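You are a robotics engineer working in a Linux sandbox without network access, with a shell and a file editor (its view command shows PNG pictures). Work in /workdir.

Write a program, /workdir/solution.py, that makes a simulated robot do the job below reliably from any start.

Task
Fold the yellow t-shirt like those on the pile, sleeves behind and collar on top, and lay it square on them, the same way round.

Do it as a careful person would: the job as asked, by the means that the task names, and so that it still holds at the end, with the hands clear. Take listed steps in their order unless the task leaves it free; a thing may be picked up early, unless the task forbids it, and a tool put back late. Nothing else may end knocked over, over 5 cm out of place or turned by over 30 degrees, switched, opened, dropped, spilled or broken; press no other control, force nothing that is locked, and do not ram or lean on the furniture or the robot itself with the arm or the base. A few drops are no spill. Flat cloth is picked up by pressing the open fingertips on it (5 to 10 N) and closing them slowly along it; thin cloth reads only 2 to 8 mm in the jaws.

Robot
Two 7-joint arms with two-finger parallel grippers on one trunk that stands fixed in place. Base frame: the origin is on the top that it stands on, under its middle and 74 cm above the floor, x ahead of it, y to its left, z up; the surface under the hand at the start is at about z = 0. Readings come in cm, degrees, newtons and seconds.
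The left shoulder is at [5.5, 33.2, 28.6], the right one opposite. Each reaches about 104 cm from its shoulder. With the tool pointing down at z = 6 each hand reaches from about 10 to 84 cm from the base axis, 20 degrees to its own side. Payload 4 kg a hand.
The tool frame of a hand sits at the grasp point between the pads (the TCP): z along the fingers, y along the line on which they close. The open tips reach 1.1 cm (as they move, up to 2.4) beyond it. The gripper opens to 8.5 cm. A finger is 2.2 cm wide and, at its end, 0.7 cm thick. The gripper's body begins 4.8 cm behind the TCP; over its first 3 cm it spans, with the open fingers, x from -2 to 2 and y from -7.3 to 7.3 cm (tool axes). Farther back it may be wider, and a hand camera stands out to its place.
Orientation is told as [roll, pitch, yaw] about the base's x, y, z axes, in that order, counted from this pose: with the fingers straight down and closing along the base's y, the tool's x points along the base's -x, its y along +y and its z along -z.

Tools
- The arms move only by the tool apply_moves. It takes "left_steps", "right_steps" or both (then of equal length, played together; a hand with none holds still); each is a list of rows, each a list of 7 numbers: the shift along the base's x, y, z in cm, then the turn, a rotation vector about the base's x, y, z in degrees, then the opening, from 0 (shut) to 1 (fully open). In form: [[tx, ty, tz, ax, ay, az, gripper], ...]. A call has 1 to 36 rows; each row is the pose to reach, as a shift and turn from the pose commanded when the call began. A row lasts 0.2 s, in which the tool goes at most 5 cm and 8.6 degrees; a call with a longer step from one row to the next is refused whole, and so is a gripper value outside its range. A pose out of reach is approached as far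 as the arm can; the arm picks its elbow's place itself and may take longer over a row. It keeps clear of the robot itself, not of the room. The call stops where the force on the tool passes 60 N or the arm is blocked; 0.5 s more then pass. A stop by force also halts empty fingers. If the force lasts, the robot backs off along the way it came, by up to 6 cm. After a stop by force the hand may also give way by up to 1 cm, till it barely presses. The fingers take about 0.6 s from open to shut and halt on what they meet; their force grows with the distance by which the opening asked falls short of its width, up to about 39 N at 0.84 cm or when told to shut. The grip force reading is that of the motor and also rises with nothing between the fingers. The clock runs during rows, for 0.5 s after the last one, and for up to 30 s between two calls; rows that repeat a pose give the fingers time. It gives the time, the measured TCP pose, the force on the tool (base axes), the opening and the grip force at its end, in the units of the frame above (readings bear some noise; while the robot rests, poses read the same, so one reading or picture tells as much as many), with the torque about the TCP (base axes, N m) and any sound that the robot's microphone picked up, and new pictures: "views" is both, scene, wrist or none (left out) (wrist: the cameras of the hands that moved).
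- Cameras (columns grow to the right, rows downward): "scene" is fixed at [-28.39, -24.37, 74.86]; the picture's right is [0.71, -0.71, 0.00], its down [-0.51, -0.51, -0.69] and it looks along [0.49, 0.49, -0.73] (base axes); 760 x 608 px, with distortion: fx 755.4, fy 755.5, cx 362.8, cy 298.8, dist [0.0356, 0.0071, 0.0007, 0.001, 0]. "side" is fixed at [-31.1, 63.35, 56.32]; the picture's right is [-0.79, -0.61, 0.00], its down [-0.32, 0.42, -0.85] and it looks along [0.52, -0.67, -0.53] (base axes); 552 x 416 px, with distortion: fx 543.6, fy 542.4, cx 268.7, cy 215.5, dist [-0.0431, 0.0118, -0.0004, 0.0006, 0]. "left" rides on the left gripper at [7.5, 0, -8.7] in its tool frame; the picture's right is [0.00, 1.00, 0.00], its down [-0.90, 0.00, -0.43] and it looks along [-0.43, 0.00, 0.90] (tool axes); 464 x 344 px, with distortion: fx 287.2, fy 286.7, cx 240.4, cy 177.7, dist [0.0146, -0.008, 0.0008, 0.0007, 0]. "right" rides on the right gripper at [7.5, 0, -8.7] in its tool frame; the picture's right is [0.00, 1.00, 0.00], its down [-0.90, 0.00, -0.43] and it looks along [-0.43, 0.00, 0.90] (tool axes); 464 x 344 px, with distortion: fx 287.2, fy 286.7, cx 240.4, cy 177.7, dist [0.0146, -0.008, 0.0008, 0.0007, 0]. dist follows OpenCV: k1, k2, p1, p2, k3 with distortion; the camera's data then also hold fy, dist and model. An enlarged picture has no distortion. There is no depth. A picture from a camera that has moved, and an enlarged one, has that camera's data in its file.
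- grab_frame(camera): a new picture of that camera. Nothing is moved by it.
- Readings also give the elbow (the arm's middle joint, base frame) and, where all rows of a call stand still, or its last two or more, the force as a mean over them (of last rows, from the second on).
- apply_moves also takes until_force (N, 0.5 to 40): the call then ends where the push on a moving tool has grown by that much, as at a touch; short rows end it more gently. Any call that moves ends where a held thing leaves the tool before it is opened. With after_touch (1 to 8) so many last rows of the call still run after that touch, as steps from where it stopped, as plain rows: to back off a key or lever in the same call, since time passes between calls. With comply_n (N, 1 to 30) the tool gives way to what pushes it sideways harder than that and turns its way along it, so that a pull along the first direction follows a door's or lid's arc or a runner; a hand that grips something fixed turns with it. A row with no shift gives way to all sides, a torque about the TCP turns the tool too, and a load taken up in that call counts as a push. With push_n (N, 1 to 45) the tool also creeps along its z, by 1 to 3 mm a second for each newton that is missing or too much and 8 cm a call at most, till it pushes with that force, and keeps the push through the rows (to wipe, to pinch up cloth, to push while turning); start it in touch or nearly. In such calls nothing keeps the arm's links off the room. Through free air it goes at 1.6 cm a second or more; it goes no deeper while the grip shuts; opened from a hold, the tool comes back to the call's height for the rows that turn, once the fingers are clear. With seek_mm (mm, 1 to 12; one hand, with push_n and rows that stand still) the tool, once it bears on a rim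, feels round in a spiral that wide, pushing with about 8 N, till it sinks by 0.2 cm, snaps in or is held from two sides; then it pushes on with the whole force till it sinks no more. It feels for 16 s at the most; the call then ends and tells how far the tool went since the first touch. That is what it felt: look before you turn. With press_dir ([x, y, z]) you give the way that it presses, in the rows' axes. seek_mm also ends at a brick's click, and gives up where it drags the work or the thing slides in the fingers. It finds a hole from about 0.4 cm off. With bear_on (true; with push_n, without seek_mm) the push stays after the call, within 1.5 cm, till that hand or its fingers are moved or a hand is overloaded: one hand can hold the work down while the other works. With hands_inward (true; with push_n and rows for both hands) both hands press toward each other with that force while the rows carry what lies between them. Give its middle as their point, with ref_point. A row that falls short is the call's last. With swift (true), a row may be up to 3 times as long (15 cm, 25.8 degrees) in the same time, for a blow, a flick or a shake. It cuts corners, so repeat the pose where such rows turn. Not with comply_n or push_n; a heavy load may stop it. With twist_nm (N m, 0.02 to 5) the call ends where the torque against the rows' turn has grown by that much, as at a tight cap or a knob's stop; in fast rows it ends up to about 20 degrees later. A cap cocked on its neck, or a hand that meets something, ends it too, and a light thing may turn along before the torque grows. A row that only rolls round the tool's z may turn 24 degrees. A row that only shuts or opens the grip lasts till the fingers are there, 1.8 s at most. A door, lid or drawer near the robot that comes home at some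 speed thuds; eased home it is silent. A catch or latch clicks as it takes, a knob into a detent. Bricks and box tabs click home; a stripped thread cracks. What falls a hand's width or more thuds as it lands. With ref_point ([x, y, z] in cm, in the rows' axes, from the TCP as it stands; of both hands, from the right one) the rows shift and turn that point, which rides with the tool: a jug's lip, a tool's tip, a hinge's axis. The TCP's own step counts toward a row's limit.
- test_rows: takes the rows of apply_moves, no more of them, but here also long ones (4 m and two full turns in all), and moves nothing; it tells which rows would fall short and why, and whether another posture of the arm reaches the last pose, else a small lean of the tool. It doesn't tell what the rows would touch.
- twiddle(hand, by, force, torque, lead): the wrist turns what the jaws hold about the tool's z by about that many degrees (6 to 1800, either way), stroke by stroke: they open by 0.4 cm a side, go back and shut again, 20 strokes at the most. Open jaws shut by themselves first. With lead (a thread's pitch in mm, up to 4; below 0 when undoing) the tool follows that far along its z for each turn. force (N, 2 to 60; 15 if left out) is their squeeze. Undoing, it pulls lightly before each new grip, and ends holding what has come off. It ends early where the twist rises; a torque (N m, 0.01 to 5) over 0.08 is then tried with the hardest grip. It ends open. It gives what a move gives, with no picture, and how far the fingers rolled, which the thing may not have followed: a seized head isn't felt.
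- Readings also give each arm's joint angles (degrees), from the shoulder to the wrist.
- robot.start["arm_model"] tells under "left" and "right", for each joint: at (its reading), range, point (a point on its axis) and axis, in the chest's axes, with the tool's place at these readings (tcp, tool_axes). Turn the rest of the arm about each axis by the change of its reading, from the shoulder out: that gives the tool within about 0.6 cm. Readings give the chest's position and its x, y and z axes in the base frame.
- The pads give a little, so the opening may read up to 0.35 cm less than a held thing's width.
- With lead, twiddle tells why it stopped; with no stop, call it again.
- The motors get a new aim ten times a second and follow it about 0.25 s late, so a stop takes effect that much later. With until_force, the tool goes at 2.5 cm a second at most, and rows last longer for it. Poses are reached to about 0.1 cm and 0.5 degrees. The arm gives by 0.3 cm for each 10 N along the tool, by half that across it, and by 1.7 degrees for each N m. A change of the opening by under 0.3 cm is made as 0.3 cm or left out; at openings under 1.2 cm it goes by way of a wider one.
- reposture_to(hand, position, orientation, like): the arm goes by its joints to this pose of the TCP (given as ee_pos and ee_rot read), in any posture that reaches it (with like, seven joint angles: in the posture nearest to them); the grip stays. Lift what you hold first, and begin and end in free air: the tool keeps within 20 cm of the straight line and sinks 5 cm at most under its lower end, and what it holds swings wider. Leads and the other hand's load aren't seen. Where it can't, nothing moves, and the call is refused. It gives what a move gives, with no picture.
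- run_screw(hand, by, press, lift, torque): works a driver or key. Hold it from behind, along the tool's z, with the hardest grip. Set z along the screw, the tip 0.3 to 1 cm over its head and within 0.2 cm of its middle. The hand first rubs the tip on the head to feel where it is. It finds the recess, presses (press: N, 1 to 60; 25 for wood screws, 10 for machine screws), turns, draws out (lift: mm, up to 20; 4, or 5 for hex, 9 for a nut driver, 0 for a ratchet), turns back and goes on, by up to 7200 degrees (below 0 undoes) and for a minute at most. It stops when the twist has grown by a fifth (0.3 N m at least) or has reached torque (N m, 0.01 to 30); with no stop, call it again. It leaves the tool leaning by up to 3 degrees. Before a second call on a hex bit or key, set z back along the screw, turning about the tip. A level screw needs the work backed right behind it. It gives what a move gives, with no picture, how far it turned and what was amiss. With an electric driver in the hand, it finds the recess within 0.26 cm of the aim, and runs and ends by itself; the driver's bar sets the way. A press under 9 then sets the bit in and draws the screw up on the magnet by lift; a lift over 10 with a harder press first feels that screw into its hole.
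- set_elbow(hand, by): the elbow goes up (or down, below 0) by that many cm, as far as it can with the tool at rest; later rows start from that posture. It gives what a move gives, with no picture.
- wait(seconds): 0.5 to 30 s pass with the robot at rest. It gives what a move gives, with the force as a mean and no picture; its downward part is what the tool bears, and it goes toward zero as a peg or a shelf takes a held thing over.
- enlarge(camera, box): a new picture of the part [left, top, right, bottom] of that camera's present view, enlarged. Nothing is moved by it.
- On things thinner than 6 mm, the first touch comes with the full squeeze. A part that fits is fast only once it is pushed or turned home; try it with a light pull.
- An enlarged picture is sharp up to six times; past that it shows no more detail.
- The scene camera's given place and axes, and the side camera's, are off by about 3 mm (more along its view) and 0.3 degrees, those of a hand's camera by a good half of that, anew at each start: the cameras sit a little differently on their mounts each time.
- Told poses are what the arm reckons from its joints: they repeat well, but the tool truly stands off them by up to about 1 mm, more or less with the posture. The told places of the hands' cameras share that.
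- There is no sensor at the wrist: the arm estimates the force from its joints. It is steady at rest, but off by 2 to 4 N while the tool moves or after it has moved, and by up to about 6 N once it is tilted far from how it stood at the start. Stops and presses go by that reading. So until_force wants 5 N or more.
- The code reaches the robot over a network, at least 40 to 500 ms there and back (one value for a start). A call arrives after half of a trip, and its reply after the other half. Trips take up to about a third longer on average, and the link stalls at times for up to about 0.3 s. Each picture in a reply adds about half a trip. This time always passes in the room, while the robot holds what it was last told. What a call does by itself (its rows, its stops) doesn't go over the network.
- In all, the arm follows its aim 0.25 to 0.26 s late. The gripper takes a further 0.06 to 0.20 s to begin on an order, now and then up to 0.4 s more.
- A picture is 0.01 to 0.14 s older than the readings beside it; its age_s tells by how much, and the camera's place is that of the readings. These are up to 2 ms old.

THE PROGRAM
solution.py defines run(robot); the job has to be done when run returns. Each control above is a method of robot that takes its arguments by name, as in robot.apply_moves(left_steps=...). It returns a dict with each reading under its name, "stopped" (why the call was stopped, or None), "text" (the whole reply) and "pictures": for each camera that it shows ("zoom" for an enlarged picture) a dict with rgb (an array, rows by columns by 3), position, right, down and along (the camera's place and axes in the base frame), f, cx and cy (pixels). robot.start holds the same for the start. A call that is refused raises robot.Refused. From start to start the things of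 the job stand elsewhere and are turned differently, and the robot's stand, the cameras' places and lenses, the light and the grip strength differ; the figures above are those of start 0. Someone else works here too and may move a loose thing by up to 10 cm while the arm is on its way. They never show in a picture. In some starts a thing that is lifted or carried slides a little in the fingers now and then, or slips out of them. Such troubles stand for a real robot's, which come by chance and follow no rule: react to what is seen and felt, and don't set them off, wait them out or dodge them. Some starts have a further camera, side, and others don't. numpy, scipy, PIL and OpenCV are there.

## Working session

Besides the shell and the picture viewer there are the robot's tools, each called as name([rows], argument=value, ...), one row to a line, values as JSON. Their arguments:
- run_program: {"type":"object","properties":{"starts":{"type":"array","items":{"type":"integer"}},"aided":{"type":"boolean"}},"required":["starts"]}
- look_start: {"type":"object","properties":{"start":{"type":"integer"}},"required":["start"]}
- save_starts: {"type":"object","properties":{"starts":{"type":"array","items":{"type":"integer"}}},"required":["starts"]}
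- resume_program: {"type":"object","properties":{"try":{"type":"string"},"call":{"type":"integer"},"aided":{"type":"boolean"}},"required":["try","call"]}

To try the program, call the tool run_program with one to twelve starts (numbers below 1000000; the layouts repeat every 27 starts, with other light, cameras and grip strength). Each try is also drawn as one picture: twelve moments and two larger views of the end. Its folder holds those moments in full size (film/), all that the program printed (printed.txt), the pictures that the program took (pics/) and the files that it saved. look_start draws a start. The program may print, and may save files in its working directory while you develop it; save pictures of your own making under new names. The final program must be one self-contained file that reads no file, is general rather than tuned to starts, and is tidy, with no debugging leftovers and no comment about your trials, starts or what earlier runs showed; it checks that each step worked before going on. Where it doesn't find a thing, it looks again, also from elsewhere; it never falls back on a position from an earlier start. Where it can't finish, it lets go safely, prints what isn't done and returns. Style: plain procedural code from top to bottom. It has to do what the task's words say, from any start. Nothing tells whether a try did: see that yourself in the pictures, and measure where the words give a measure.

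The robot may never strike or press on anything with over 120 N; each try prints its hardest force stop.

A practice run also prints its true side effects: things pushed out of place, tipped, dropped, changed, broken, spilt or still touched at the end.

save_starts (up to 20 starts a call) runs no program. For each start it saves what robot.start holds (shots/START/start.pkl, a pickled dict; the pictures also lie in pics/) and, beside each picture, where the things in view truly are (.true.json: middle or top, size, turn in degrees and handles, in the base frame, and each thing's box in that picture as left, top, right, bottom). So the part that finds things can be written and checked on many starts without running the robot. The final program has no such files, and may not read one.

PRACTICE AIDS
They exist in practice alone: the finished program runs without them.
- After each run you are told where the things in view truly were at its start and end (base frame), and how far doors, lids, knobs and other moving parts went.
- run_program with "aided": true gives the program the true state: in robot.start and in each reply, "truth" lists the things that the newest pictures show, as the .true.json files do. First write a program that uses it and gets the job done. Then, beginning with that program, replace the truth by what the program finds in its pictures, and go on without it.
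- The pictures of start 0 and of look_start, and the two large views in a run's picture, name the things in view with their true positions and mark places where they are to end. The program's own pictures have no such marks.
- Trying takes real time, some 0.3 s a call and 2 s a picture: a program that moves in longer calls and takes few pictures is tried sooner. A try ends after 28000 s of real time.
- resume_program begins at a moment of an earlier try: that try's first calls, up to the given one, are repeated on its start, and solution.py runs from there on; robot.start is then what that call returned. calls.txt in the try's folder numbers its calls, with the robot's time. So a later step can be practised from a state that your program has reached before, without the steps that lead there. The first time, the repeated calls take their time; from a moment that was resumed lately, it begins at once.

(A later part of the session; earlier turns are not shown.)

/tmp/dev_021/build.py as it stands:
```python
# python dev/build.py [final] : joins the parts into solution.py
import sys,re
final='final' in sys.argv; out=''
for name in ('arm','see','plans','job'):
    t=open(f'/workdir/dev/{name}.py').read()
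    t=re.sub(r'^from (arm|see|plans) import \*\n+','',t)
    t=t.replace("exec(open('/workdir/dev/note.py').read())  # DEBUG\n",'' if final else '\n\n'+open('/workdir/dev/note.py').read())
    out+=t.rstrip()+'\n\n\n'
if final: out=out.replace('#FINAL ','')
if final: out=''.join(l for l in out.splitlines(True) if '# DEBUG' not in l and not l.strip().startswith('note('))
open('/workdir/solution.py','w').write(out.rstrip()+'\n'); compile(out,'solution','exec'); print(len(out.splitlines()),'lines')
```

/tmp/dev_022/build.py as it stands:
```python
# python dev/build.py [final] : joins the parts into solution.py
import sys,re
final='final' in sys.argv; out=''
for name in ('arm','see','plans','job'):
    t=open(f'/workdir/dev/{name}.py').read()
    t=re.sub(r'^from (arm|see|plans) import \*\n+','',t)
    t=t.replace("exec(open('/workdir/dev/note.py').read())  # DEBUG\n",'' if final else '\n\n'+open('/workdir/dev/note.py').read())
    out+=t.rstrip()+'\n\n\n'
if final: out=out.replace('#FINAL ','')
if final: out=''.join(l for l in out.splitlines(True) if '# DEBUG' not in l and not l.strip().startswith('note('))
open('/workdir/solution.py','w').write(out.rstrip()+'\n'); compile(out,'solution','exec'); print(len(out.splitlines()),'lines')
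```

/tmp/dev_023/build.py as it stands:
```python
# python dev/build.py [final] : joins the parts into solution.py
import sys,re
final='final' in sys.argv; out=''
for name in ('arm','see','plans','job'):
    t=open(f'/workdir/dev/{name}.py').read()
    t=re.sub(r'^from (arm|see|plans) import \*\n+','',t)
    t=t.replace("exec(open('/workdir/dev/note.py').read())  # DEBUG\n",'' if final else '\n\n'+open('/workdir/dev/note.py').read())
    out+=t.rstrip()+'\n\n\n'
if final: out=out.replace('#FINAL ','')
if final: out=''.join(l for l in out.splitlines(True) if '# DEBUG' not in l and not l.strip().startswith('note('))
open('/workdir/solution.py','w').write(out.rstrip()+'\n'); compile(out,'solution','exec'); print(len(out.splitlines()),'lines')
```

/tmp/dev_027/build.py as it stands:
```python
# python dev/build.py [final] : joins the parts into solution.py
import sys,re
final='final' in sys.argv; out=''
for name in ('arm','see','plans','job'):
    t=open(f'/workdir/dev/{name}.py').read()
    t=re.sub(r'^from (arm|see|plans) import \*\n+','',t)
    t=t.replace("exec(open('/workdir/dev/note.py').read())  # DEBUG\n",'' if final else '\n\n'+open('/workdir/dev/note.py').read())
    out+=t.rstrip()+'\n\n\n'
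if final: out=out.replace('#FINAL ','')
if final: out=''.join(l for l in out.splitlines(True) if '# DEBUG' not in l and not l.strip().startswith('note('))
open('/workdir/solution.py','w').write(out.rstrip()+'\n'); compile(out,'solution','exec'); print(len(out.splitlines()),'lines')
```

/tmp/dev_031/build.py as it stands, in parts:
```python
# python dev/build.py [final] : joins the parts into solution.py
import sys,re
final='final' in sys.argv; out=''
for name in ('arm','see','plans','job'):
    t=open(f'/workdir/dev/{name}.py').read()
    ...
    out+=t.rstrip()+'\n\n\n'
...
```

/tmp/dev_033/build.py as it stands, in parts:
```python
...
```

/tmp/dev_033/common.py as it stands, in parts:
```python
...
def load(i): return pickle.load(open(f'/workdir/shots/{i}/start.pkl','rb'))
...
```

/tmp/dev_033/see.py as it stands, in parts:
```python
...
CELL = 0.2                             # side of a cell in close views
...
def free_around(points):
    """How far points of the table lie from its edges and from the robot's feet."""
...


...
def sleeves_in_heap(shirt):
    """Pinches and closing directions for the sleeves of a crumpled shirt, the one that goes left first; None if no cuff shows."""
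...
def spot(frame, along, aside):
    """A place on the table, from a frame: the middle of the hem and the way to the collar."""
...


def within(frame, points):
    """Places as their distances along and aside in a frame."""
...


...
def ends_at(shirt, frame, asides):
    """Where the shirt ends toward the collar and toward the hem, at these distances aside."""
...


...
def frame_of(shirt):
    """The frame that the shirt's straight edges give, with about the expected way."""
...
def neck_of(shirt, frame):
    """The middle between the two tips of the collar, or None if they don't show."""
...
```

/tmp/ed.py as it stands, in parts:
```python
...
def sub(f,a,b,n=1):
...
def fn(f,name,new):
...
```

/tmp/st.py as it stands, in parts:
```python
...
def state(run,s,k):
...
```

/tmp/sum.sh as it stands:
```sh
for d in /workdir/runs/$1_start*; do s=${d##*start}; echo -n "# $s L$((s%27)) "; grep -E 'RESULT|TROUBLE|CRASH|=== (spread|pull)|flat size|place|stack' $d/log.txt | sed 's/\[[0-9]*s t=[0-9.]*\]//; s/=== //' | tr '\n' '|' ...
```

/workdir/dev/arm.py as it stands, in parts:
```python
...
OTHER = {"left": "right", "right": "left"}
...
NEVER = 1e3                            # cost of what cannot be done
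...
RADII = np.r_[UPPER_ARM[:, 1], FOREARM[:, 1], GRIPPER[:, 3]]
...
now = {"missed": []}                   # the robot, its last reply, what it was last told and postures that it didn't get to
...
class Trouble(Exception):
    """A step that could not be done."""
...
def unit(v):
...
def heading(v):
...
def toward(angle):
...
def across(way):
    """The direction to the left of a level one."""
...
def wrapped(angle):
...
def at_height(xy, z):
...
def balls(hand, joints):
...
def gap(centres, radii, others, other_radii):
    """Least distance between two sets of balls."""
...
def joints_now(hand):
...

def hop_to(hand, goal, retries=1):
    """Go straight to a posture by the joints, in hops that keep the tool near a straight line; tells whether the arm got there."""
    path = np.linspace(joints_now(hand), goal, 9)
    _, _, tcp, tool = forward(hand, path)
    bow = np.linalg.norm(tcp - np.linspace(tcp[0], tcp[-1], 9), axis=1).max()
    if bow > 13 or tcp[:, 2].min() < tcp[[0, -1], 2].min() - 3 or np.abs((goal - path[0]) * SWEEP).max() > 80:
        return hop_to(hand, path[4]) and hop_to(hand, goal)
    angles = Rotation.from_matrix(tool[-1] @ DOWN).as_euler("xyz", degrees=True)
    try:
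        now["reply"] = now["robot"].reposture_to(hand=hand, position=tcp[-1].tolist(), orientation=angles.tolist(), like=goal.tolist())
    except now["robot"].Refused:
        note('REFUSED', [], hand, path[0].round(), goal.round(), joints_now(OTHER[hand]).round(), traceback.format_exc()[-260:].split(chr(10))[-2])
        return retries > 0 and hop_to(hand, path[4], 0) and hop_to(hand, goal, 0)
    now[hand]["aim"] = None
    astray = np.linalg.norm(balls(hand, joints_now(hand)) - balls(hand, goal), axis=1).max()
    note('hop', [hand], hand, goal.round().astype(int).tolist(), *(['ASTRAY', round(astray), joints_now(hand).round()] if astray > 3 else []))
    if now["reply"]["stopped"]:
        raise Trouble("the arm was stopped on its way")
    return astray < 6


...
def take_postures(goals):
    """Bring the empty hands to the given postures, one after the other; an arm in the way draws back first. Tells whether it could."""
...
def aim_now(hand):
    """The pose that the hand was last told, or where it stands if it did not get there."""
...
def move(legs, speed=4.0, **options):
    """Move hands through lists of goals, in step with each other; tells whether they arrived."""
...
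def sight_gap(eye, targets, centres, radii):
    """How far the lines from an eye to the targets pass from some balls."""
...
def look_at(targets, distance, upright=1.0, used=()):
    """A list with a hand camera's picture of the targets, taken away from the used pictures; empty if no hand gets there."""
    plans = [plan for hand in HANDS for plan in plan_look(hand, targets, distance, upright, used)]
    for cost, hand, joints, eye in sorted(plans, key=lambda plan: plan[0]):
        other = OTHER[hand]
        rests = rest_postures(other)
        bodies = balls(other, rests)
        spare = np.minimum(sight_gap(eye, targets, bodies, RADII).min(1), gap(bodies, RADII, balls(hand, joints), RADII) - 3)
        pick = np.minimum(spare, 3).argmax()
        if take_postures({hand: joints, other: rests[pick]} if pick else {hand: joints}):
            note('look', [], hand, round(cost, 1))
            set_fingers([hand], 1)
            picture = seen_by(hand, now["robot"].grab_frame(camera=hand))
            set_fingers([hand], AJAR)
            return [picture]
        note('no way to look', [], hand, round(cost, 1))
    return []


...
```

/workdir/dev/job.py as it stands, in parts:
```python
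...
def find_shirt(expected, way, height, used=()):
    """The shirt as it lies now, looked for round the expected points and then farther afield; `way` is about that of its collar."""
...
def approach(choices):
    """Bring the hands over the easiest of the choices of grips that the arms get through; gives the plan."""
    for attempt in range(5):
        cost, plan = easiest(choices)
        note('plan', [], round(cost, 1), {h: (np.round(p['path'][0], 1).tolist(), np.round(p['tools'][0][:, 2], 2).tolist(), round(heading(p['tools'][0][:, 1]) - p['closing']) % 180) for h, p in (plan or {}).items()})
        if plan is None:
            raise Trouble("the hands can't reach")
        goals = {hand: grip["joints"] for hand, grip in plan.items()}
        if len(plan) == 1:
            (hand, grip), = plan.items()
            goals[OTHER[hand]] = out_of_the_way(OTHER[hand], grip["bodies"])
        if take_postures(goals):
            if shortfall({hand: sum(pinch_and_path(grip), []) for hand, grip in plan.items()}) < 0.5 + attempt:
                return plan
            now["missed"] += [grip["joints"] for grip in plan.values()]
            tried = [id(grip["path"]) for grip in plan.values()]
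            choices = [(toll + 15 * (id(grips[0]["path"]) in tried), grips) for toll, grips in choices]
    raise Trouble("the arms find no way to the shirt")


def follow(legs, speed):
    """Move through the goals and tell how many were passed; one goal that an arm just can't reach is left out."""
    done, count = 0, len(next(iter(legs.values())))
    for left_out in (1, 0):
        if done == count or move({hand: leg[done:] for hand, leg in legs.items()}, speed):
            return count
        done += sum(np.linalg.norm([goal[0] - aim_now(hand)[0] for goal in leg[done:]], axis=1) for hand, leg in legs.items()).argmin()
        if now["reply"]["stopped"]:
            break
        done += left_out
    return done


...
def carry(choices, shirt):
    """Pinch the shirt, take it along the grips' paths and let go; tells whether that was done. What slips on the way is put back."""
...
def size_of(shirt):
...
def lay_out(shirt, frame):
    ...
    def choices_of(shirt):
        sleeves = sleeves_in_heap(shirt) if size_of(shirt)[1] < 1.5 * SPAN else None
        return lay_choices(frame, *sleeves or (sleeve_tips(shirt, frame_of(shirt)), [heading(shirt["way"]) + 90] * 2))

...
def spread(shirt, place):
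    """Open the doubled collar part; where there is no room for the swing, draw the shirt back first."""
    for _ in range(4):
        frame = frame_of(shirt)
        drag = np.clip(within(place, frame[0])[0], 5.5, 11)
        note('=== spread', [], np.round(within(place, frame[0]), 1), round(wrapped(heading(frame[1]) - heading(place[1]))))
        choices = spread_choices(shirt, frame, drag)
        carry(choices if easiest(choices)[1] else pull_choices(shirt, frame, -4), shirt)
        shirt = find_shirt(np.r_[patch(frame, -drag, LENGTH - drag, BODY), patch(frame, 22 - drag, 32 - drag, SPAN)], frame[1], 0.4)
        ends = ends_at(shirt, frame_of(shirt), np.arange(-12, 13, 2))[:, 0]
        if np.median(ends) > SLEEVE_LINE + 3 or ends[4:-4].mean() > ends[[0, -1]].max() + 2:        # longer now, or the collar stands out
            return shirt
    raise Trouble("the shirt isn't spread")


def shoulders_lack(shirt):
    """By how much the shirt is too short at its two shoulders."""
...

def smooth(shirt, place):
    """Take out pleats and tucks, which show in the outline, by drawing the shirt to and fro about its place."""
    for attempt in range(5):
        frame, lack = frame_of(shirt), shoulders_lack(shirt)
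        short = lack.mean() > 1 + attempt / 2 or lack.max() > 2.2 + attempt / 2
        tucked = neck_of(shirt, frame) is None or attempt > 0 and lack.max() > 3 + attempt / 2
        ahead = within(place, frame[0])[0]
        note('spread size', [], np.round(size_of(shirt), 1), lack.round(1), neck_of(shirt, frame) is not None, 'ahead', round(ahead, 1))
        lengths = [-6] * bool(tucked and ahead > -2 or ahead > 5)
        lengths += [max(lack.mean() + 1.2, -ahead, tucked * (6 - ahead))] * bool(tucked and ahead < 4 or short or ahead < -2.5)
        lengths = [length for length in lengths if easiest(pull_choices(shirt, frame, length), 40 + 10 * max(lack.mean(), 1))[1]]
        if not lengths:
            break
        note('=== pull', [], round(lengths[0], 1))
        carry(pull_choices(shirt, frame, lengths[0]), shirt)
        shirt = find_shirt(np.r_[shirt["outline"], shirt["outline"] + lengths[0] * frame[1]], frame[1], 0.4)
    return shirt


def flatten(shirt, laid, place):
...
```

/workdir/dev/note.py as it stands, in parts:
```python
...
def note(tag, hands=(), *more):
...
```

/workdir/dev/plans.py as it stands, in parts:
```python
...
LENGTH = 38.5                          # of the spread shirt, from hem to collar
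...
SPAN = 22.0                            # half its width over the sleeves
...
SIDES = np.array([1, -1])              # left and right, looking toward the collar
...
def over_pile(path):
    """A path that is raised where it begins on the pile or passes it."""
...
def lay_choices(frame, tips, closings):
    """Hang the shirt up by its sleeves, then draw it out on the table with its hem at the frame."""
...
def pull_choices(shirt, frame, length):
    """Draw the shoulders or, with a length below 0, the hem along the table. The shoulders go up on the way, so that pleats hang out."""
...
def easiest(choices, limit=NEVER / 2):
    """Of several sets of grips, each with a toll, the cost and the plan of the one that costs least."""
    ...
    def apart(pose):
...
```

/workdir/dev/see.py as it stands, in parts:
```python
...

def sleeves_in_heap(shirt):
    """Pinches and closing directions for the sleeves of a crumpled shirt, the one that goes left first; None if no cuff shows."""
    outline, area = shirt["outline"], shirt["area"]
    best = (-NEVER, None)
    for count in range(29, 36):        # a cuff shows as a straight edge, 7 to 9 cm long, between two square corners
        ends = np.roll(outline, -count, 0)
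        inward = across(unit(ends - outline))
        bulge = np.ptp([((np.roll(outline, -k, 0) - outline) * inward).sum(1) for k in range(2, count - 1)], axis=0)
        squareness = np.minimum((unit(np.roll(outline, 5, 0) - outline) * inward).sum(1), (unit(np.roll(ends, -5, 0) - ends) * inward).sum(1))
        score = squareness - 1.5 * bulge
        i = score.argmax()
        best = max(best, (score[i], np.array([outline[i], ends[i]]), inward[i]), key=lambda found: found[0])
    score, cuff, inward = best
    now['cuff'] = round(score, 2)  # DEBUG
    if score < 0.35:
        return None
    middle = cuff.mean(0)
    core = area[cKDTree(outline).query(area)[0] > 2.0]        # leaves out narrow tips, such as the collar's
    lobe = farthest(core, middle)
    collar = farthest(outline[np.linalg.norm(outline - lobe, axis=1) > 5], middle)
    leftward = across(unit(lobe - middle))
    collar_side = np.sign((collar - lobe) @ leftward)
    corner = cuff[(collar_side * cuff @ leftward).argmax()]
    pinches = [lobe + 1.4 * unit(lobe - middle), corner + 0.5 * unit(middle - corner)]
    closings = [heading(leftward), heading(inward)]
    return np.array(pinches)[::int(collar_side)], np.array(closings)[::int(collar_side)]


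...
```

```bash
cd /workdir; rm -rf /tmp/dev_035; cp -r dev /tmp/dev_035; cat > /tmp/e3.py <<'E'
import sys; sys.path.insert(0,'/tmp')
from ed import *
fn('job','smooth','''def smooth(shirt, place):
    """Draw pleats and tucks, which show in the outline, out along the table, else through the air; then draw the shirt to its place."""
    for rise, bearable in ((0, 1), (1, 1.7), (0, NEVER)):
        frame, lack = frame_of(shirt), shoulders_lack(shirt)
        ahead = within(place, frame[0])[0]
        note('spread size', [], np.round(size_of(shirt), 1), lack.round(1), neck_of(shirt, frame) is not None, 'ahead', round(ahead, 1))
        if max(lack.mean(), lack.max() - 1.2, 2 * (neck_of(shirt, frame) is None)) > bearable:
            length = max(lack.mean() + 1.2, 2.2, -ahead)
        elif -2.5 < ahead < 5:
            break
        else:
            length, rise = -0.75 * ahead, 0
        choices = pull_choices(shirt, frame, length, rise)
        if easiest(choices, 40 + 10 * max(lack.mean(), 1))[1]:
            note('=== pull', [], round(length, 1), rise)
            carry(choices, shirt)
            shirt = find_shirt(np.r_[shirt["outline"], shirt["outline"] + length * frame[1]], frame[1], 0.4)
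    return shirt
''')
fn('plans','pull_choices','''def pull_choices(shirt, frame, length, rise=0):
    """Draw the shoulders or, with a length below 0, the hem along the table; with a rise they go up on the way, so that pleats hang out."""
    way, choices = np.sign(length) * frame[1], []
    for toll, share in ((0, 1), (12, 0.7)) if rise else ((0, 0),):
        along = np.r_[0.2, 0.7 - share * np.array([5, 12, 19]), abs(length) + 0.2 - share * np.array([11, 3.5, 0]), abs(length) + 1.2]
        heights = np.r_[0.1, 2.6 + share * np.array([7, 15, 23, 15, 7, 0]), 0.8]
        for more, aside in zip((0, 6, 6), (9, 12, 7) if length > 0 else (12, 9, 7)):
            edges = spot(frame, ends_at(shirt, frame, aside * SIDES)[:, int(length < 0)], aside * SIDES)
            if free_around(edges + length * frame[1]).min() > 0:
                choices.append((toll + more, [{"path": over_pile(at_height(edge + (along[:, None] - 1) * way, heights)), "closing": heading(way),
                                               "fussy": 8, "wipe": 1.5 * way, "pause": 3} for edge in edges]))
    return choices
''')
fn('plans','lay_choices','''def lay_choices(frame, tips, closings, spins=(0, 0)):
    """Hang the shirt up by its sleeves, turning the hands by the spins, then draw it out on the table with its hem at the frame."""
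    def grip(side, tip, closing, spin, ahead, span):
        places = spot(frame, ahead + np.array([-1.5, -2.5, 10.5, 24.5]), side * np.array([span, span, SPAN, SPAN]))
        places = np.r_[tip + np.array([0, 0.2, 0.5])[:, None] * (places[0] - side * 4 * across(frame[1]) - tip), places]
        return {"path": over_pile(at_height(places, [0.1, 9, 20, 33, 27.5, 14, 1.6])), "closing": closing, "fussy": 3, "pause": 3,
                "spin": spin * np.array([0, 0.4, 0.8, 1, 1, 1, 1])}

    return [(toll, [grip(*each, ahead, span) for each in zip(SIDES, tips, closings, spins)])
            for toll, ahead, span in ((0, 0, SPAN), (8, 0, SPAN - 2.5), (14, 3, SPAN), (22, 3, SPAN - 2.5))]
''')
sub('see','''def sleeves_in_heap(shirt):
    """Pinches and closing directions for the sleeves of a crumpled shirt, the one that goes left first; None if no cuff shows."""''','''def sleeves_in_heap(shirt, way):
    """Pinches, closing directions and spins for laying a crumpled shirt along `way`, the sleeve that goes left first; None if no cuff shows."""''')
sub('see','''    closings = [heading(leftward), heading(inward)]
    return np.array(pinches)[::int(collar_side)], np.array(closings)[::int(collar_side)]
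''','''    askew = collar_side * wrapped(heading(inward) - heading(collar_side * across(way)))
    spins = [0, collar_side * (np.clip(askew, 10, 50) - askew)]        # a cuff that points toward the hem would twist its sleeve
    return [np.array(part)[::int(collar_side)] for part in (pinches, [heading(leftward), heading(inward)], spins)]
''')
sub('job','sleeves_in_heap(shirt)','sleeves_in_heap(shirt, frame[1])',0)
sub('arm','''    if now["reply"]["stopped"]:
        raise Trouble("the arm was stopped on its way")
    return astray < 6
''','''    if "other arm" in (now["reply"]["stopped"] or ""):
        draw_apart(hand)
        return False
    if now["reply"]["stopped"]:
        raise Trouble("the arm was stopped on its way")
    return astray < 6
''')
sub('arm','''def hop_to(hand''','''def draw_apart(hand):
    """Move a hand straight away from the nearest part of the other arm."""
    offsets = balls(hand, joints_now(hand))[:, None] - balls(OTHER[hand], joints_now(OTHER[hand]))
    nearest = (np.linalg.norm(offsets, axis=-1) - RADII[:, None] - RADII).argmin()
    tcp, tool = aim_now(hand)
    move({hand: [(tcp + 4 * unit(offsets.reshape(-1, 3)[nearest]), tool, now[hand]["opening"])]}, 2)


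def hop_to(hand''')
sub('arm','''    for cost, hand, joints, eye in sorted(plans''','''    for _, hand, joints, eye in sorted(plans''')
sub('arm','''        spare = np.minimum(sight_gap(eye, targets, bodies, RADII).min(1), gap(bodies, RADII, balls(hand, joints), RADII) - 3)
        pick = np.minimum(spare, 3).argmax()
        if take_postures(''','''        apart = gap(bodies, RADII, balls(hand, joints), RADII) - 3
        pick = (np.minimum(np.minimum(sight_gap(eye, targets, bodies, RADII).min(1), apart), 3) - NEVER * (apart < 0)).argmax()
        if apart[pick] >= 0 and take_postures(''')
sub('arm',"hand, round(cost, 1))","hand, round(_, 1))",0)
sub('job','''        cost, plan = easiest(choices)
        note('plan', [], round(cost, 1),''','''        cost, plan = easiest(choices)  # DEBUG
        #FINAL plan = easiest(choices)[1]
        note('plan', [], round(cost, 1),''')
E
python /tmp/e3.py; grep -n "sleeves_in_heap\|pull_choices" dev/job.py dev/plans.py
cat > /tmp/t24.py <<'E'
import sys; sys.path.insert(0,'/tmp')
from st import *
for run,s in (('033',757),('033',764),('035',791),('035',786),('033',777),('033',770),('033',760),('035',785),('035',788),('033',768),('033',778),('031',725)):
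    L=open(f'/workdir/runs/{run}_start{s}/log.txt').read(); m=re.search(r'place \[ *(\S+) +(\S+?)\] (\S+) (\S+)',L); x,y,a,drag=map(float,m.groups())
    k=L[:L.index('=== lay')].count('] shirt '); fs=sorted(glob.glob(f'/workdir/runs/{run}_start{s}/state*.pkl'))
    k=[i for i,f in enumerate(fs) if len(pickle.load(open(f,'rb'))[1]['area'])*CELL**2>600][0]-1
    sh=state(run,s,k); way=toward(a); fr=(np.array([x,y])+(drag-LENGTH/2)*way,way)
    p,c,sp=sleeves_in_heap(sh,way)
    print(s,s%27,sp.round(),round(easiest(lay_choices(fr,p,c))[0],1),round(easiest(lay_choices(fr,p,c,sp))[0],1))
E
export OMP_NUM_THREADS=1; python /tmp/t24.py
```

```text
dev/job.py:218:        sleeves = sleeves_in_heap(shirt, frame[1]) if size_of(shirt)[1] < 1.5 * SPAN else None
dev/job.py:222:        if size_of(shirt)[1] < 1.5 * SPAN and sleeves_in_heap(shirt, frame[1]) is None:
dev/job.py:242:        carry(choices if easiest(choices)[1] else pull_choices(shirt, frame, -4), shirt)
dev/job.py:267:        choices = pull_choices(shirt, frame, length, rise)
dev/plans.py:57:def pull_choices(shirt, frame, length, rise=0):
757 1 [ 0. 35.] 7.1 7.2
764 8 [ 0. 39.] 6.3 6.8
791 8 [ 0. 38.] 7.0 7.0
786 3 [ 0. 24.] 7.3 7.9
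777 21 [ 0. 59.] 3.4 4.9
770 14 [ 0. 52.] 7.3 7.5
760 4 [ 0. -3.] 6.9 6.9
785 2 [ 0. 10.] 16.6 16.6
788 5 [0. 0.] 4.6 4.6
768 12 [0. 5.] 12.2 12.2
778 22 [0. 0.] 19.6 19.6
725 23 [0. 0.] 21.9 21.9
```

```bash
cd /workdir && export OMP_NUM_THREADS=1 OPENBLAS_NUM_THREADS=1 && python dev/build.py && python -m py_compile solution.py && wc -l solution.py dev/*.py && diff -r /tmp/dev_035 dev --exclude=__pycache__ --exclude='*.png' | head -220
```

```text
1584 lines
  1582 solution.py
   135 dev/acts.py
   583 dev/arm.py
    35 dev/base0.py
   124 dev/base1.py
     8 dev/brief.py
    11 dev/build.py
    27 dev/common.py
    24 dev/fake.py
   410 dev/job.py
    35 dev/kin.py
    18 dev/looks.py
    20 dev/mont.py
    17 dev/note.py
   305 dev/plans.py
    29 dev/res.py
   266 dev/see.py
    21 dev/states.py
    21 dev/story.py
    11 dev/t1.py
    19 dev/t2.py
    43 dev/t3.py
    15 dev/t4.py
    19 dev/t5.py
    38 dev/t6.py
    16 dev/t7.py
    36 dev/t8.py
     2 dev/walls.py
  3870 total
diff -r '--exclude=__pycache__' '--exclude=*.png' /tmp/dev_035/arm.py dev/arm.py
348a349,356
> def draw_apart(hand):
>     """Move a hand straight away from the nearest part of the other arm."""
>     offsets = balls(hand, joints_now(hand))[:, None] - balls(OTHER[hand], joints_now(OTHER[hand]))
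>     nearest = (np.linalg.norm(offsets, axis=-1) - RADII[:, None] - RADII).argmin()
>     tcp, tool = aim_now(hand)
>     move({hand: [(tcp + 4 * unit(offsets.reshape(-1, 3)[nearest]), tool, now[hand]["opening"])]}, 2)
> 
> 
364a373,375
>     if "other arm" in (now["reply"]["stopped"] or ""):
>         draw_apart(hand)
>         return False
541c552
<     for cost, hand, joints, eye in sorted(plans, key=lambda plan: plan[0]):
---
>     for _, hand, joints, eye in sorted(plans, key=lambda plan: plan[0]):
545,548c556,559
<         spare = np.minimum(sight_gap(eye, targets, bodies, RADII).min(1), gap(bodies, RADII, balls(hand, joints), RADII) - 3)
<         pick = np.minimum(spare, 3).argmax()
<         if take_postures({hand: joints, other: rests[pick]} if pick else {hand: joints}):
<             note('look', [], hand, round(cost, 1))
---
>         apart = gap(bodies, RADII, balls(hand, joints), RADII) - 3
>         pick = (np.minimum(np.minimum(sight_gap(eye, targets, bodies, RADII).min(1), apart), 3) - NEVER * (apart < 0)).argmax()
>         if apart[pick] >= 0 and take_postures({hand: joints, other: rests[pick]} if pick else {hand: joints}):
>             note('look', [], hand, round(_, 1))
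553c564
<         note('no way to look', [], hand, round(cost, 1))
---
>         note('no way to look', [], hand, round(_, 1))
diff -r '--exclude=__pycache__' '--exclude=*.png' /tmp/dev_035/job.py dev/job.py
94c94,95
<         cost, plan = easiest(choices)
---
>         cost, plan = easiest(choices)  # DEBUG
>         #FINAL plan = easiest(choices)[1]
217c218
<         sleeves = sleeves_in_heap(shirt) if size_of(shirt)[1] < 1.5 * SPAN else None
---
>         sleeves = sleeves_in_heap(shirt, frame[1]) if size_of(shirt)[1] < 1.5 * SPAN else None
221c222
<         if size_of(shirt)[1] < 1.5 * SPAN and sleeves_in_heap(shirt) is None:
---
>         if size_of(shirt)[1] < 1.5 * SPAN and sleeves_in_heap(shirt, frame[1]) is None:
255,256c256,257
<     """Take out pleats and tucks, which show in the outline, by drawing the shirt to and fro about its place."""
<     for attempt in range(5):
---
>     """Draw pleats and tucks, which show in the outline, out along the table, else through the air; then draw the shirt to its place."""
>     for rise, bearable in ((0, 1), (1, 1.7), (0, NEVER)):
258,259d258
<         short = lack.mean() > 1 + attempt / 2 or lack.max() > 2.2 + attempt / 2
<         tucked = neck_of(shirt, frame) is None or attempt > 0 and lack.max() > 3 + attempt / 2
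262,265c261,263
<         lengths = [-6] * bool(tucked and ahead > -2 or ahead > 5)
<         lengths += [max(lack.mean() + 1.2, -ahead, tucked * (6 - ahead))] * bool(tucked and ahead < 4 or short or ahead < -2.5)
<         lengths = [length for length in lengths if easiest(pull_choices(shirt, frame, length), 40 + 10 * max(lack.mean(), 1))[1]]
<         if not lengths:
---
>         if max(lack.mean(), lack.max() - 1.2, 2 * (neck_of(shirt, frame) is None)) > bearable:
>             length = max(lack.mean() + 1.2, 2.2, -ahead)
>         elif -2.5 < ahead < 5:
267,269c265,271
<         note('=== pull', [], round(lengths[0], 1))
<         carry(pull_choices(shirt, frame, lengths[0]), shirt)
<         shirt = find_shirt(np.r_[shirt["outline"], shirt["outline"] + lengths[0] * frame[1]], frame[1], 0.4)
---
>         else:
>             length, rise = -0.75 * ahead, 0
>         choices = pull_choices(shirt, frame, length, rise)
>         if easiest(choices, 40 + 10 * max(lack.mean(), 1))[1]:
>             note('=== pull', [], round(length, 1), rise)
>             carry(choices, shirt)
>             shirt = find_shirt(np.r_[shirt["outline"], shirt["outline"] + length * frame[1]], frame[1], 0.4)
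diff -r '--exclude=__pycache__' '--exclude=*.png' /tmp/dev_035/plans.py dev/plans.py
31,33c31,33
< def lay_choices(frame, tips, closings):
<     """Hang the shirt up by its sleeves, then draw it out on the table with its hem at the frame."""
<     def grip(side, tip, closing, ahead, span):
---
> def lay_choices(frame, tips, closings, spins=(0, 0)):
>     """Hang the shirt up by its sleeves, turning the hands by the spins, then draw it out on the table with its hem at the frame."""
>     def grip(side, tip, closing, spin, ahead, span):
36c36,37
<         return {"path": over_pile(at_height(places, [0.1, 9, 20, 33, 27.5, 14, 1.6])), "closing": closing, "fussy": 3, "pause": 3}
---
>         return {"path": over_pile(at_height(places, [0.1, 9, 20, 33, 27.5, 14, 1.6])), "closing": closing, "fussy": 3, "pause": 3,
>                 "spin": spin * np.array([0, 0.4, 0.8, 1, 1, 1, 1])}
38c39
<     return [(toll, [grip(*each, ahead, span) for each in zip(SIDES, tips, closings)])
---
>     return [(toll, [grip(*each, ahead, span) for each in zip(SIDES, tips, closings, spins)])
56,57c57,58
< def pull_choices(shirt, frame, length):
<     """Draw the shoulders or, with a length below 0, the hem along the table. The shoulders go up on the way, so that pleats hang out."""
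---
> def pull_choices(shirt, frame, length, rise=0):
>     """Draw the shoulders or, with a length below 0, the hem along the table; with a rise they go up on the way, so that pleats hang out."""
59,61c60,62
<     for toll, rise in ((0, 1), (12, 0.7), (30, 0)) if length > 0 else ((0, 0),):
<         along = np.r_[0.2, 0.7 - rise * np.array([5, 12, 19]), abs(length) + 0.2 - rise * np.array([11, 3.5, 0]), abs(length) + 1.2]
<         heights = np.r_[0.1, 2.6 + rise * np.array([7, 15, 23, 15, 7, 0]), 0.8]
---
>     for toll, share in ((0, 1), (12, 0.7)) if rise else ((0, 0),):
>         along = np.r_[0.2, 0.7 - share * np.array([5, 12, 19]), abs(length) + 0.2 - share * np.array([11, 3.5, 0]), abs(length) + 1.2]
>         heights = np.r_[0.1, 2.6 + share * np.array([7, 15, 23, 15, 7, 0]), 0.8]
diff -r '--exclude=__pycache__' '--exclude=*.png' /tmp/dev_035/see.py dev/see.py
192,193c192,193
< def sleeves_in_heap(shirt):
<     """Pinches and closing directions for the sleeves of a crumpled shirt, the one that goes left first; None if no cuff shows."""
---
> def sleeves_in_heap(shirt, way):
>     """Pinches, closing directions and spins for laying a crumpled shirt along `way`, the sleeve that goes left first; None if no cuff shows."""
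216,217c216,218
<     closings = [heading(leftward), heading(inward)]
<     return np.array(pinches)[::int(collar_side)], np.array(closings)[::int(collar_side)]
---
>     askew = collar_side * wrapped(heading(inward) - heading(collar_side * across(way)))
>     spins = [0, collar_side * (np.clip(askew, 10, 50) - askew)]        # a cuff that points toward the hem would twist its sleeve
>     return [np.array(part)[::int(collar_side)] for part in (pinches, [heading(leftward), heading(inward)], spins)]
```

run_program(starts=[795,796,797,798,799,800,801,802,803,804,805,806])

```text
start 795: the program ran to its end; ended at 676 s after 249 calls; force stops 0; side effects: none; picture: runs/036_start795/film.png
truly, at the start (base frame, cm): yellow t-shirt middle [12.7, -13.3, 2.3], its own corners (two of the hem, then the upper outer ends) [[7.2, -20.6, 0.2], [16.3, -20.5, 1.5], [22.6, -16.4, 1.1], [3.4, -7.9, 0.1]], the middle of its top edge [23.0, -8.9, 1.4], 24% lying open; folded white t-shirt middle [36.6, -18.2, 3.0], turned -77.0 degrees; folded teal t-shirt middle [36.4, -17.8, 1.0], turned -80.0 degrees
truly, at the end (base frame, cm): yellow t-shirt middle [36.4, -17.7, 5.6], its own corners (two of the hem, then the upper outer ends) [[37.8, -14.3, 4.2], [38.4, -22.1, 4.2], [37.1, -13.7, 5.6], [39.7, -12.0, 5.2]], the middle of its top edge [48.3, -16.3, 4.2], 31% lying open; folded white t-shirt middle [38.4, -17.5, 3.0], turned -79.0 degrees; folded teal t-shirt middle [37.2, -18.0, 1.0], turned -83.0 degrees

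start 796: the program ran to its end; ended at 506 s after 183 calls; force stops 0; side effects: none; picture: runs/036_start796/film.png
truly, at the start (base frame, cm): yellow t-shirt middle [9.5, -13.9, 2.3], its own corners (two of the hem, then the upper outer ends) [[4.9, -21.7, 0.2], [13.9, -20.6, 1.5], [19.7, -15.9, 1.1], [-0.3, -9.5, 0.1]], the middle of its top edge [19.3, -8.4, 1.4], 24% lying open; folded white t-shirt middle [47.4, -24.7, 3.0], turned -39.0 degrees; folded teal t-shirt middle [47.2, -23.8, 1.0], turned -41.0 degrees
truly, at the end (base frame, cm): yellow t-shirt middle [47.8, -24.8, 5.6], its own corners (two of the hem, then the upper outer ends) [[50.2, -15.7, 4.5], [54.3, -20.5, 5.2], [46.8, -23.7, 4.8], [52.3, -24.9, 7.5]], the middle of its top edge [54.3, -17.5, 4.0], 26% lying open; folded white t-shirt middle [47.4, -24.7, 3.0], turned -39.0 degrees; folded teal t-shirt middle [47.2, -23.8, 1.0], turned -41.0 degrees

start 797: the program ran to its end; ended at 564 s after 218 calls; force stops 0; side effects: none; picture: runs/036_start797/film.png
truly, at the start (base frame, cm): yellow t-shirt middle [-11.8, 12.6, 2.3], its own corners (two of the hem, then the upper outer ends) [[-17.7, 5.7, 0.2], [-8.5, 5.2, 1.5], [-2.0, 9.0, 1.1], [-20.7, 18.6, 0.1]], the middle of its top edge [-1.2, 16.4, 1.4], 24% lying open; folded white t-shirt middle [24.1, -3.2, 3.0], turned -33.0 degrees; folded teal t-shirt middle [23.7, -2.3, 1.0], turned -36.0 degrees
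truly, at the end (base frame, cm): yellow t-shirt middle [24.1, -2.9, 5.6], its own corners (two of the hem, then the upper outer ends) [[24.4, 7.6, 4.3], [29.4, 1.9, 4.7], [25.1, 1.2, 5.4], [29.9, -0.7, 6.6]], the middle of its top edge [28.8, 5.6, 4.0], 27% lying open; folded white t-shirt middle [24.1, -3.2, 3.0], turned -33.0 degrees; folded teal t-shirt middle [23.7, -2.3, 1.0], turned -36.0 degrees

start 798: the program ran to its end; ended at 158 s after 70 calls; force stops 0; side effects: none; picture: runs/036_start798/film.png
truly, at the start (base frame, cm): yellow t-shirt middle [4.6, -13.9, 2.3], its own corners (two of the hem, then the upper outer ends) [[0.4, -22.0, 0.2], [9.4, -20.4, 1.5], [14.9, -15.3, 1.1], [-5.4, -10.0, 0.1]], the middle of its top edge [14.1, -7.9, 1.4], 24% lying open; folded white t-shirt middle [43.3, -24.2, 3.0], turned -24.0 degrees; folded teal t-shirt middle [42.8, -23.3, 1.0], turned -27.0 degrees
truly, at the end (base frame, cm): yellow t-shirt middle [4.6, -13.9, 2.3], its own corners (two of the hem, then the upper outer ends) [[0.4, -22.0, 0.2], [9.4, -20.4, 1.5], [14.9, -15.3, 1.1], [-5.4, -10.0, 0.1]], the middle of its top edge [14.1, -7.9, 1.4], 24% lying open
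Not done: the pile doesn't show

start 799: the program ran to its end; ended at 584 s after 215 calls; force stops 0; side effects: none; picture: runs/036_start799/film.png
truly, at the start (base frame, cm): yellow t-shirt middle [-17.2, 12.2, 2.3], its own corners (two of the hem, then the upper outer ends) [[-22.3, 4.6, 0.2], [-13.1, 5.2, 1.5], [-7.1, 9.7, 1.1], [-26.7, 17.1, 0.1]], the middle of its top edge [-7.1, 17.2, 1.4], 24% lying open; folded white t-shirt middle [25.9, -2.5, 3.0], turned -36.0 degrees; folded teal t-shirt middle [25.5, -1.6, 1.0], turned -39.0 degrees
truly, at the end (base frame, cm): yellow t-shirt middle [25.6, -3.5, 5.4], its own corners (two of the hem, then the upper outer ends) [[23.6, 8.6, 4.8], [35.5, -1.3, 4.5], [24.9, 0.8, 4.9], [31.1, -3.3, 6.2]], the middle of its top edge [30.9, 5.4, 4.2], 30% lying open; folded white t-shirt middle [25.9, -2.6, 3.0], turned -36.0 degrees; folded teal t-shirt middle [25.5, -1.6, 1.0], turned -39.0 degrees

start 800: the program ran to its end; ended at 610 s after 228 calls; force stops 0; side effects: none; picture: runs/036_start800/film.png
truly, at the start (base frame, cm): yellow t-shirt middle [-13.0, 10.9, 2.3], its own corners (two of the hem, then the upper outer ends) [[-18.3, 3.5, 0.2], [-9.1, 3.8, 1.5], [-3.0, 8.1, 1.1], [-22.4, 16.1, 0.1]], the middle of its top edge [-2.8, 15.6, 1.4], 24% lying open; folded white t-shirt middle [25.2, -3.1, 3.0], turned -42.0 degrees; folded teal t-shirt middle [25.2, -2.3, 1.0], turned -44.0 degrees
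truly, at the end (base frame, cm): yellow t-shirt middle [24.8, -3.8, 5.5], its own corners (two of the hem, then the upper outer ends) [[26.1, 6.4, 5.3], [33.5, -1.4, 4.5], [24.4, 0.1, 5.2], [30.3, -3.5, 6.8]], the middle of its top edge [30.9, 3.9, 4.2], 28% lying open; folded white t-shirt middle [25.2, -3.1, 3.0], turned -42.0 degrees; folded teal t-shirt middle [25.2, -2.3, 1.0], turned -44.0 degrees

start 801: the program ran to its end; ended at 689 s after 220 calls; force stops 0; side effects: none; picture: runs/036_start801/film.png
truly, at the start (base frame, cm): yellow t-shirt middle [-7.0, -15.1, 2.3], its own corners (two of the hem, then the upper outer ends) [[2.1, -14.6, 0.2], [-3.8, -7.7, 1.5], [-11.0, -5.5, 1.1], [-5.2, -25.7, 0.1]], the middle of its top edge [-17.0, -10.0, 1.4], 24% lying open
truly, at the end (base frame, cm): yellow t-shirt middle [-16.8, 26.0, 5.7], its own corners (two of the hem, then the upper outer ends) [[-24.7, 23.2, 5.0], [-23.6, 27.5, 5.2], [-20.1, 29.9, 6.1], [-19.0, 30.0, 5.6]], the middle of its top edge [-26.8, 26.4, 4.2], 25% lying open; folded white t-shirt middle [-18.7, 25.5, 3.0], turned 90.0 degrees; folded teal t-shirt middle [-19.3, 25.0, 1.0], turned 88.0 degrees
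Not done: the folded shirt isn't square on the pile

start 802: the program ran to its end; ended at 508 s after 194 calls; force stops 0; side effects: none; picture: runs/036_start802/film.png
truly, at the start (base frame, cm): yellow t-shirt middle [9.0, 13.5, 2.3], its own corners (two of the hem, then the upper outer ends) [[0.1, 11.4, 0.2], [7.2, 5.6, 1.5], [14.6, 4.7, 1.1], [5.4, 23.6, 0.1]], the middle of its top edge [19.7, 10.2, 1.4], 24% lying open; folded white t-shirt middle [27.6, -20.1, 3.0], turned -100.0 degrees; folded teal t-shirt middle [28.1, -19.7, 1.0], turned -102.0 degrees
truly, at the end (base frame, cm): yellow t-shirt middle [26.8, -19.8, 5.6], its own corners (two of the hem, then the upper outer ends) [[35.1, -16.4, 5.3], [32.1, -25.1, 4.6], [32.4, -18.6, 6.0], [31.7, -22.1, 5.0]], the middle of its top edge [37.3, -20.5, 4.2], 30% lying open; folded white t-shirt middle [27.6, -20.1, 3.0], turned -100.0 degrees; folded teal t-shirt middle [28.1, -19.7, 1.0], turned -102.0 degrees
truly, parts that move: door turns from 0 (shut) to 100 (open) degrees: 0 at the start, 0 to 0 on the way, 0 at the end

start 803: the program ran to its end; ended at 572 s after 198 calls; force stops 0; side effects: none; picture: runs/036_start803/film.png
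truly, at the start (base frame, cm): yellow t-shirt middle [6.8, -14.3, 2.3], its own corners (two of the hem, then the upper outer ends) [[2.3, -22.2, 0.2], [11.4, -20.9, 1.5], [17.0, -16.0, 1.1], [-3.1, -10.1, 0.1]], the middle of its top edge [16.4, -8.5, 1.4], 24% lying open; folded white t-shirt middle [43.9, -24.0, 3.0], turned -65.0 degrees; folded teal t-shirt middle [44.0, -23.6, 1.0], turned -68.0 degrees
truly, at the end (base frame, cm): yellow t-shirt middle [42.2, -24.8, 5.7], its own corners (two of the hem, then the upper outer ends) [[45.5, -16.1, 4.6], [49.9, -25.2, 4.8], [43.1, -28.4, 5.7], [48.3, -27.0, 6.8]], the middle of its top edge [52.4, -21.2, 4.2], 29% lying open; folded white t-shirt middle [43.9, -24.0, 3.0], turned -65.0 degrees; folded teal t-shirt middle [44.0, -23.6, 1.0], turned -68.0 degrees

start 804: the program ran to its end; ended at 573 s after 203 calls; force stops 0; side effects: none; picture: runs/036_start804/film.png
truly, at the start (base frame, cm): yellow t-shirt middle [-13.1, 13.0, 2.3], its own corners (two of the hem, then the upper outer ends) [[-18.8, 5.9, 0.2], [-9.6, 5.7, 1.5], [-3.3, 9.6, 1.1], [-22.2, 18.7, 0.1]], the middle of its top edge [-2.7, 17.1, 1.4], 24% lying open; folded white t-shirt middle [22.0, -4.0, 3.0], turned -68.0 degrees; folded teal t-shirt middle [22.0, -3.6, 1.0], turned -70.0 degrees
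truly, at the end (base frame, cm): yellow t-shirt middle [21.9, -4.2, 5.6], its own corners (two of the hem, then the upper outer ends) [[29.0, 3.1, 4.5], [29.3, -6.1, 4.7], [24.7, -0.4, 5.7], [27.2, -6.7, 6.7]], the middle of its top edge [30.7, 1.1, 4.6], 29% lying open; folded white t-shirt middle [22.0, -4.0, 3.0], turned -68.0 degrees; folded teal t-shirt middle [22.0, -3.6, 1.0], turned -70.0 degrees

start 805: the program ran to its end; ended at 687 s after 226 calls; force stops 0; side effects: none; picture: runs/036_start805/film.png
truly, at the start (base frame, cm): yellow t-shirt middle [13.5, -12.7, 2.3], its own corners (two of the hem, then the upper outer ends) [[22.0, -9.5, 0.2], [14.2, -4.6, 1.5], [6.7, -4.8, 1.1], [18.4, -22.2, 0.1]], the middle of its top edge [2.4, -10.9, 1.4], 24% lying open
truly, at the end (base frame, cm): yellow t-shirt middle [-8.7, 22.5, 5.6], its own corners (two of the hem, then the upper outer ends) [[-12.5, 15.0, 4.9], [-10.3, 26.2, 4.2], [-13.8, 20.8, 5.1], [-12.8, 26.3, 4.9]], the middle of its top edge [-18.8, 22.3, 4.5], 31% lying open; folded white t-shirt middle [-11.2, 23.0, 3.0], turned 88.0 degrees; folded teal t-shirt middle [-11.8, 22.5, 1.0], turned 86.0 degrees
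Not done: the folded shirt isn't square on the pile

start 806: the program ran to its end; ended at 533 s after 209 calls; force stops 0; side effects: none; picture: runs/036_start806/film.png
truly, at the start (base frame, cm): yellow t-shirt middle [-10.7, -12.5, 2.3], its own corners (two of the hem, then the upper outer ends) [[-1.7, -11.5, 0.2], [-8.0, -4.9, 1.5], [-15.3, -3.2, 1.1], [-8.2, -23.0, 0.1]], the middle of its top edge [-21.0, -8.1, 1.4], 24% lying open
truly, at the end (base frame, cm): yellow t-shirt middle [-19.7, 14.6, 5.7], its own corners (two of the hem, then the upper outer ends) [[-24.0, 7.9, 4.2], [-25.4, 15.7, 4.6], [-22.7, 13.2, 6.2], [-24.1, 17.1, 5.9]], the middle of its top edge [-29.7, 10.2, 4.2], 30% lying open; folded white t-shirt middle [-21.5, 13.6, 3.0], turned 111.0 degrees; folded teal t-shirt middle [-21.8, 12.6, 1.0], turned 108.0 degrees
```

```bash
cd /workdir && export OMP_NUM_THREADS=1 OPENBLAS_NUM_THREADS=1 && bash /tmp/sum.sh 036; python dev/states.py 036 '-1:' 36 330 4
```

```text
# 795 L12  place [-17. 33.] 38 6.0 [53, 13, 25, 27, 32] | spread [ 5.3 -0.3] 0 | flat size [35.1 40.1] [0.7 4.3] | stack [19.4 17.2] | RESULT [-0.5 2.1 1.2 -0.2] 8 [21.4 17.9] out 0.7 | RESULT [ 1.5 -1.4 0.4 -0.1] 4 [20.4 17.6] out 0.5 |
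# 796 L13  place [25. -5.] 60 6.0 [11, 8, 10, 12, 7] | spread [5.2 0.1] -2 | flat size [36.8 40.7] [0.2 1.8] | stack [18.2 16.5] | RESULT [-0.1 -1.3 -0.8 -0.4] -3 [18.8 17.5] out 0.3 |
# 797 L14  place [-25. 21.] 53 6.0 [9, 9, 8, 4, 13] | spread [ 7. -1.1] 5 | flat size [37.1 43.1] [-0.4 1.4] | stack [18.3 17. ] | RESULT [ 0.2 -1.2 -0.3 0.2] -2 [19. 18.4] out 0.6 |
# 798 L15  TROUBLE the pile doesn't show |
# 799 L16  place [-25. 23.] 53 6.0 [10, 8, 8, 7, 10] | spread [ 6.5 -1.2] 3 | pull 3.1 0 | flat size [37.1 43. ] [-0.8 0.6] | stack [19. 16.6] | RESULT [-0.2 0.5 -0.3 0.4] 1 [20.5 18.9] out 0.6 |
# 800 L17  place [-25. 21.] 53 6.0 [9, 8, 8, 4, 13] | spread [ 5.9 -1. ] 1 | flat size [37. 43.3] [-0.5 1.5] | stack [19.1 16.9] | RESULT [-0.5 0. -0.6 0.1] 1 [20.1 18.1] out 0.5 |
# 801 L18  place [-19. -21.] -38 6.0 [13, 37, 14, 16, 16] | spread [9.6 0.5] 3 | flat size [36.5 38.2] [0.4 1.4] | stack [18.4 16.2] | RESULT [-1.2 0.5 -1.3 -1.3] 0 [19.5 15.5] out 0.5 | TROUBLE the folded shirt isn't square on the pile |
# 802 L19  place [29. 11.] 165 6.0 [9, 3, 11, 4, 18] | spread [ 5.4 -0.5] 1 | pull 3.6 0 | flat size [36.1 43. ] [0.1 1.2] | stack [17.7 18.5] | RESULT [-0.4 0.1 0.8 -0.4] 3 [19.8 18.9] out 0.6 |
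# 803 L20  place [25. -3.] 60 6.0 [17, 11, 11, 14, 9] | spread [ 5.2 -0.3] 1 | flat size [36.7 42.5] [0.1 1.2] | stack [18.9 17.1] | RESULT [-0.5 0.3 0.1 -0.8] 0 [20.3 17.9] out 1.1 |
# 804 L21  place [-27. 25.] 53 6.0 [10, 8, 9, 10, 6] | spread [ 7. -0.4] 4 | flat size [36.8 43.6] [-0.1 1.5] | stack [19. 17.] | RESULT [-0. -0.5 -0.3 -0. ] -1 [19.7 18.1] out 0.5 |
# 805 L22  place [-15. -23.] -30 9.5 [64, 49, 57, 14, 39] | spread [ 8.5 -0.3] 0 | flat size [34.8 41.1] [0.9 3.4] | stack [19.7 17.2] | RESULT [ 0.5 2.5 -0.2 -0.5] 2 [23.3 17.7] out 0.9 | TROUBLE the folded shirt isn't square on the pile |
# 806 L23  place [-23. -27.] -53 6.0 [16, 21, 10, 15, 21] | spread [7.1 0.5] -2 | flat size [37. 43.3] [-0.4 0.8] | stack [18.4 17.8] | RESULT [-0.5 1. 0.2 -0.2] -2 [20.7 18.1] out 1.1 |
```

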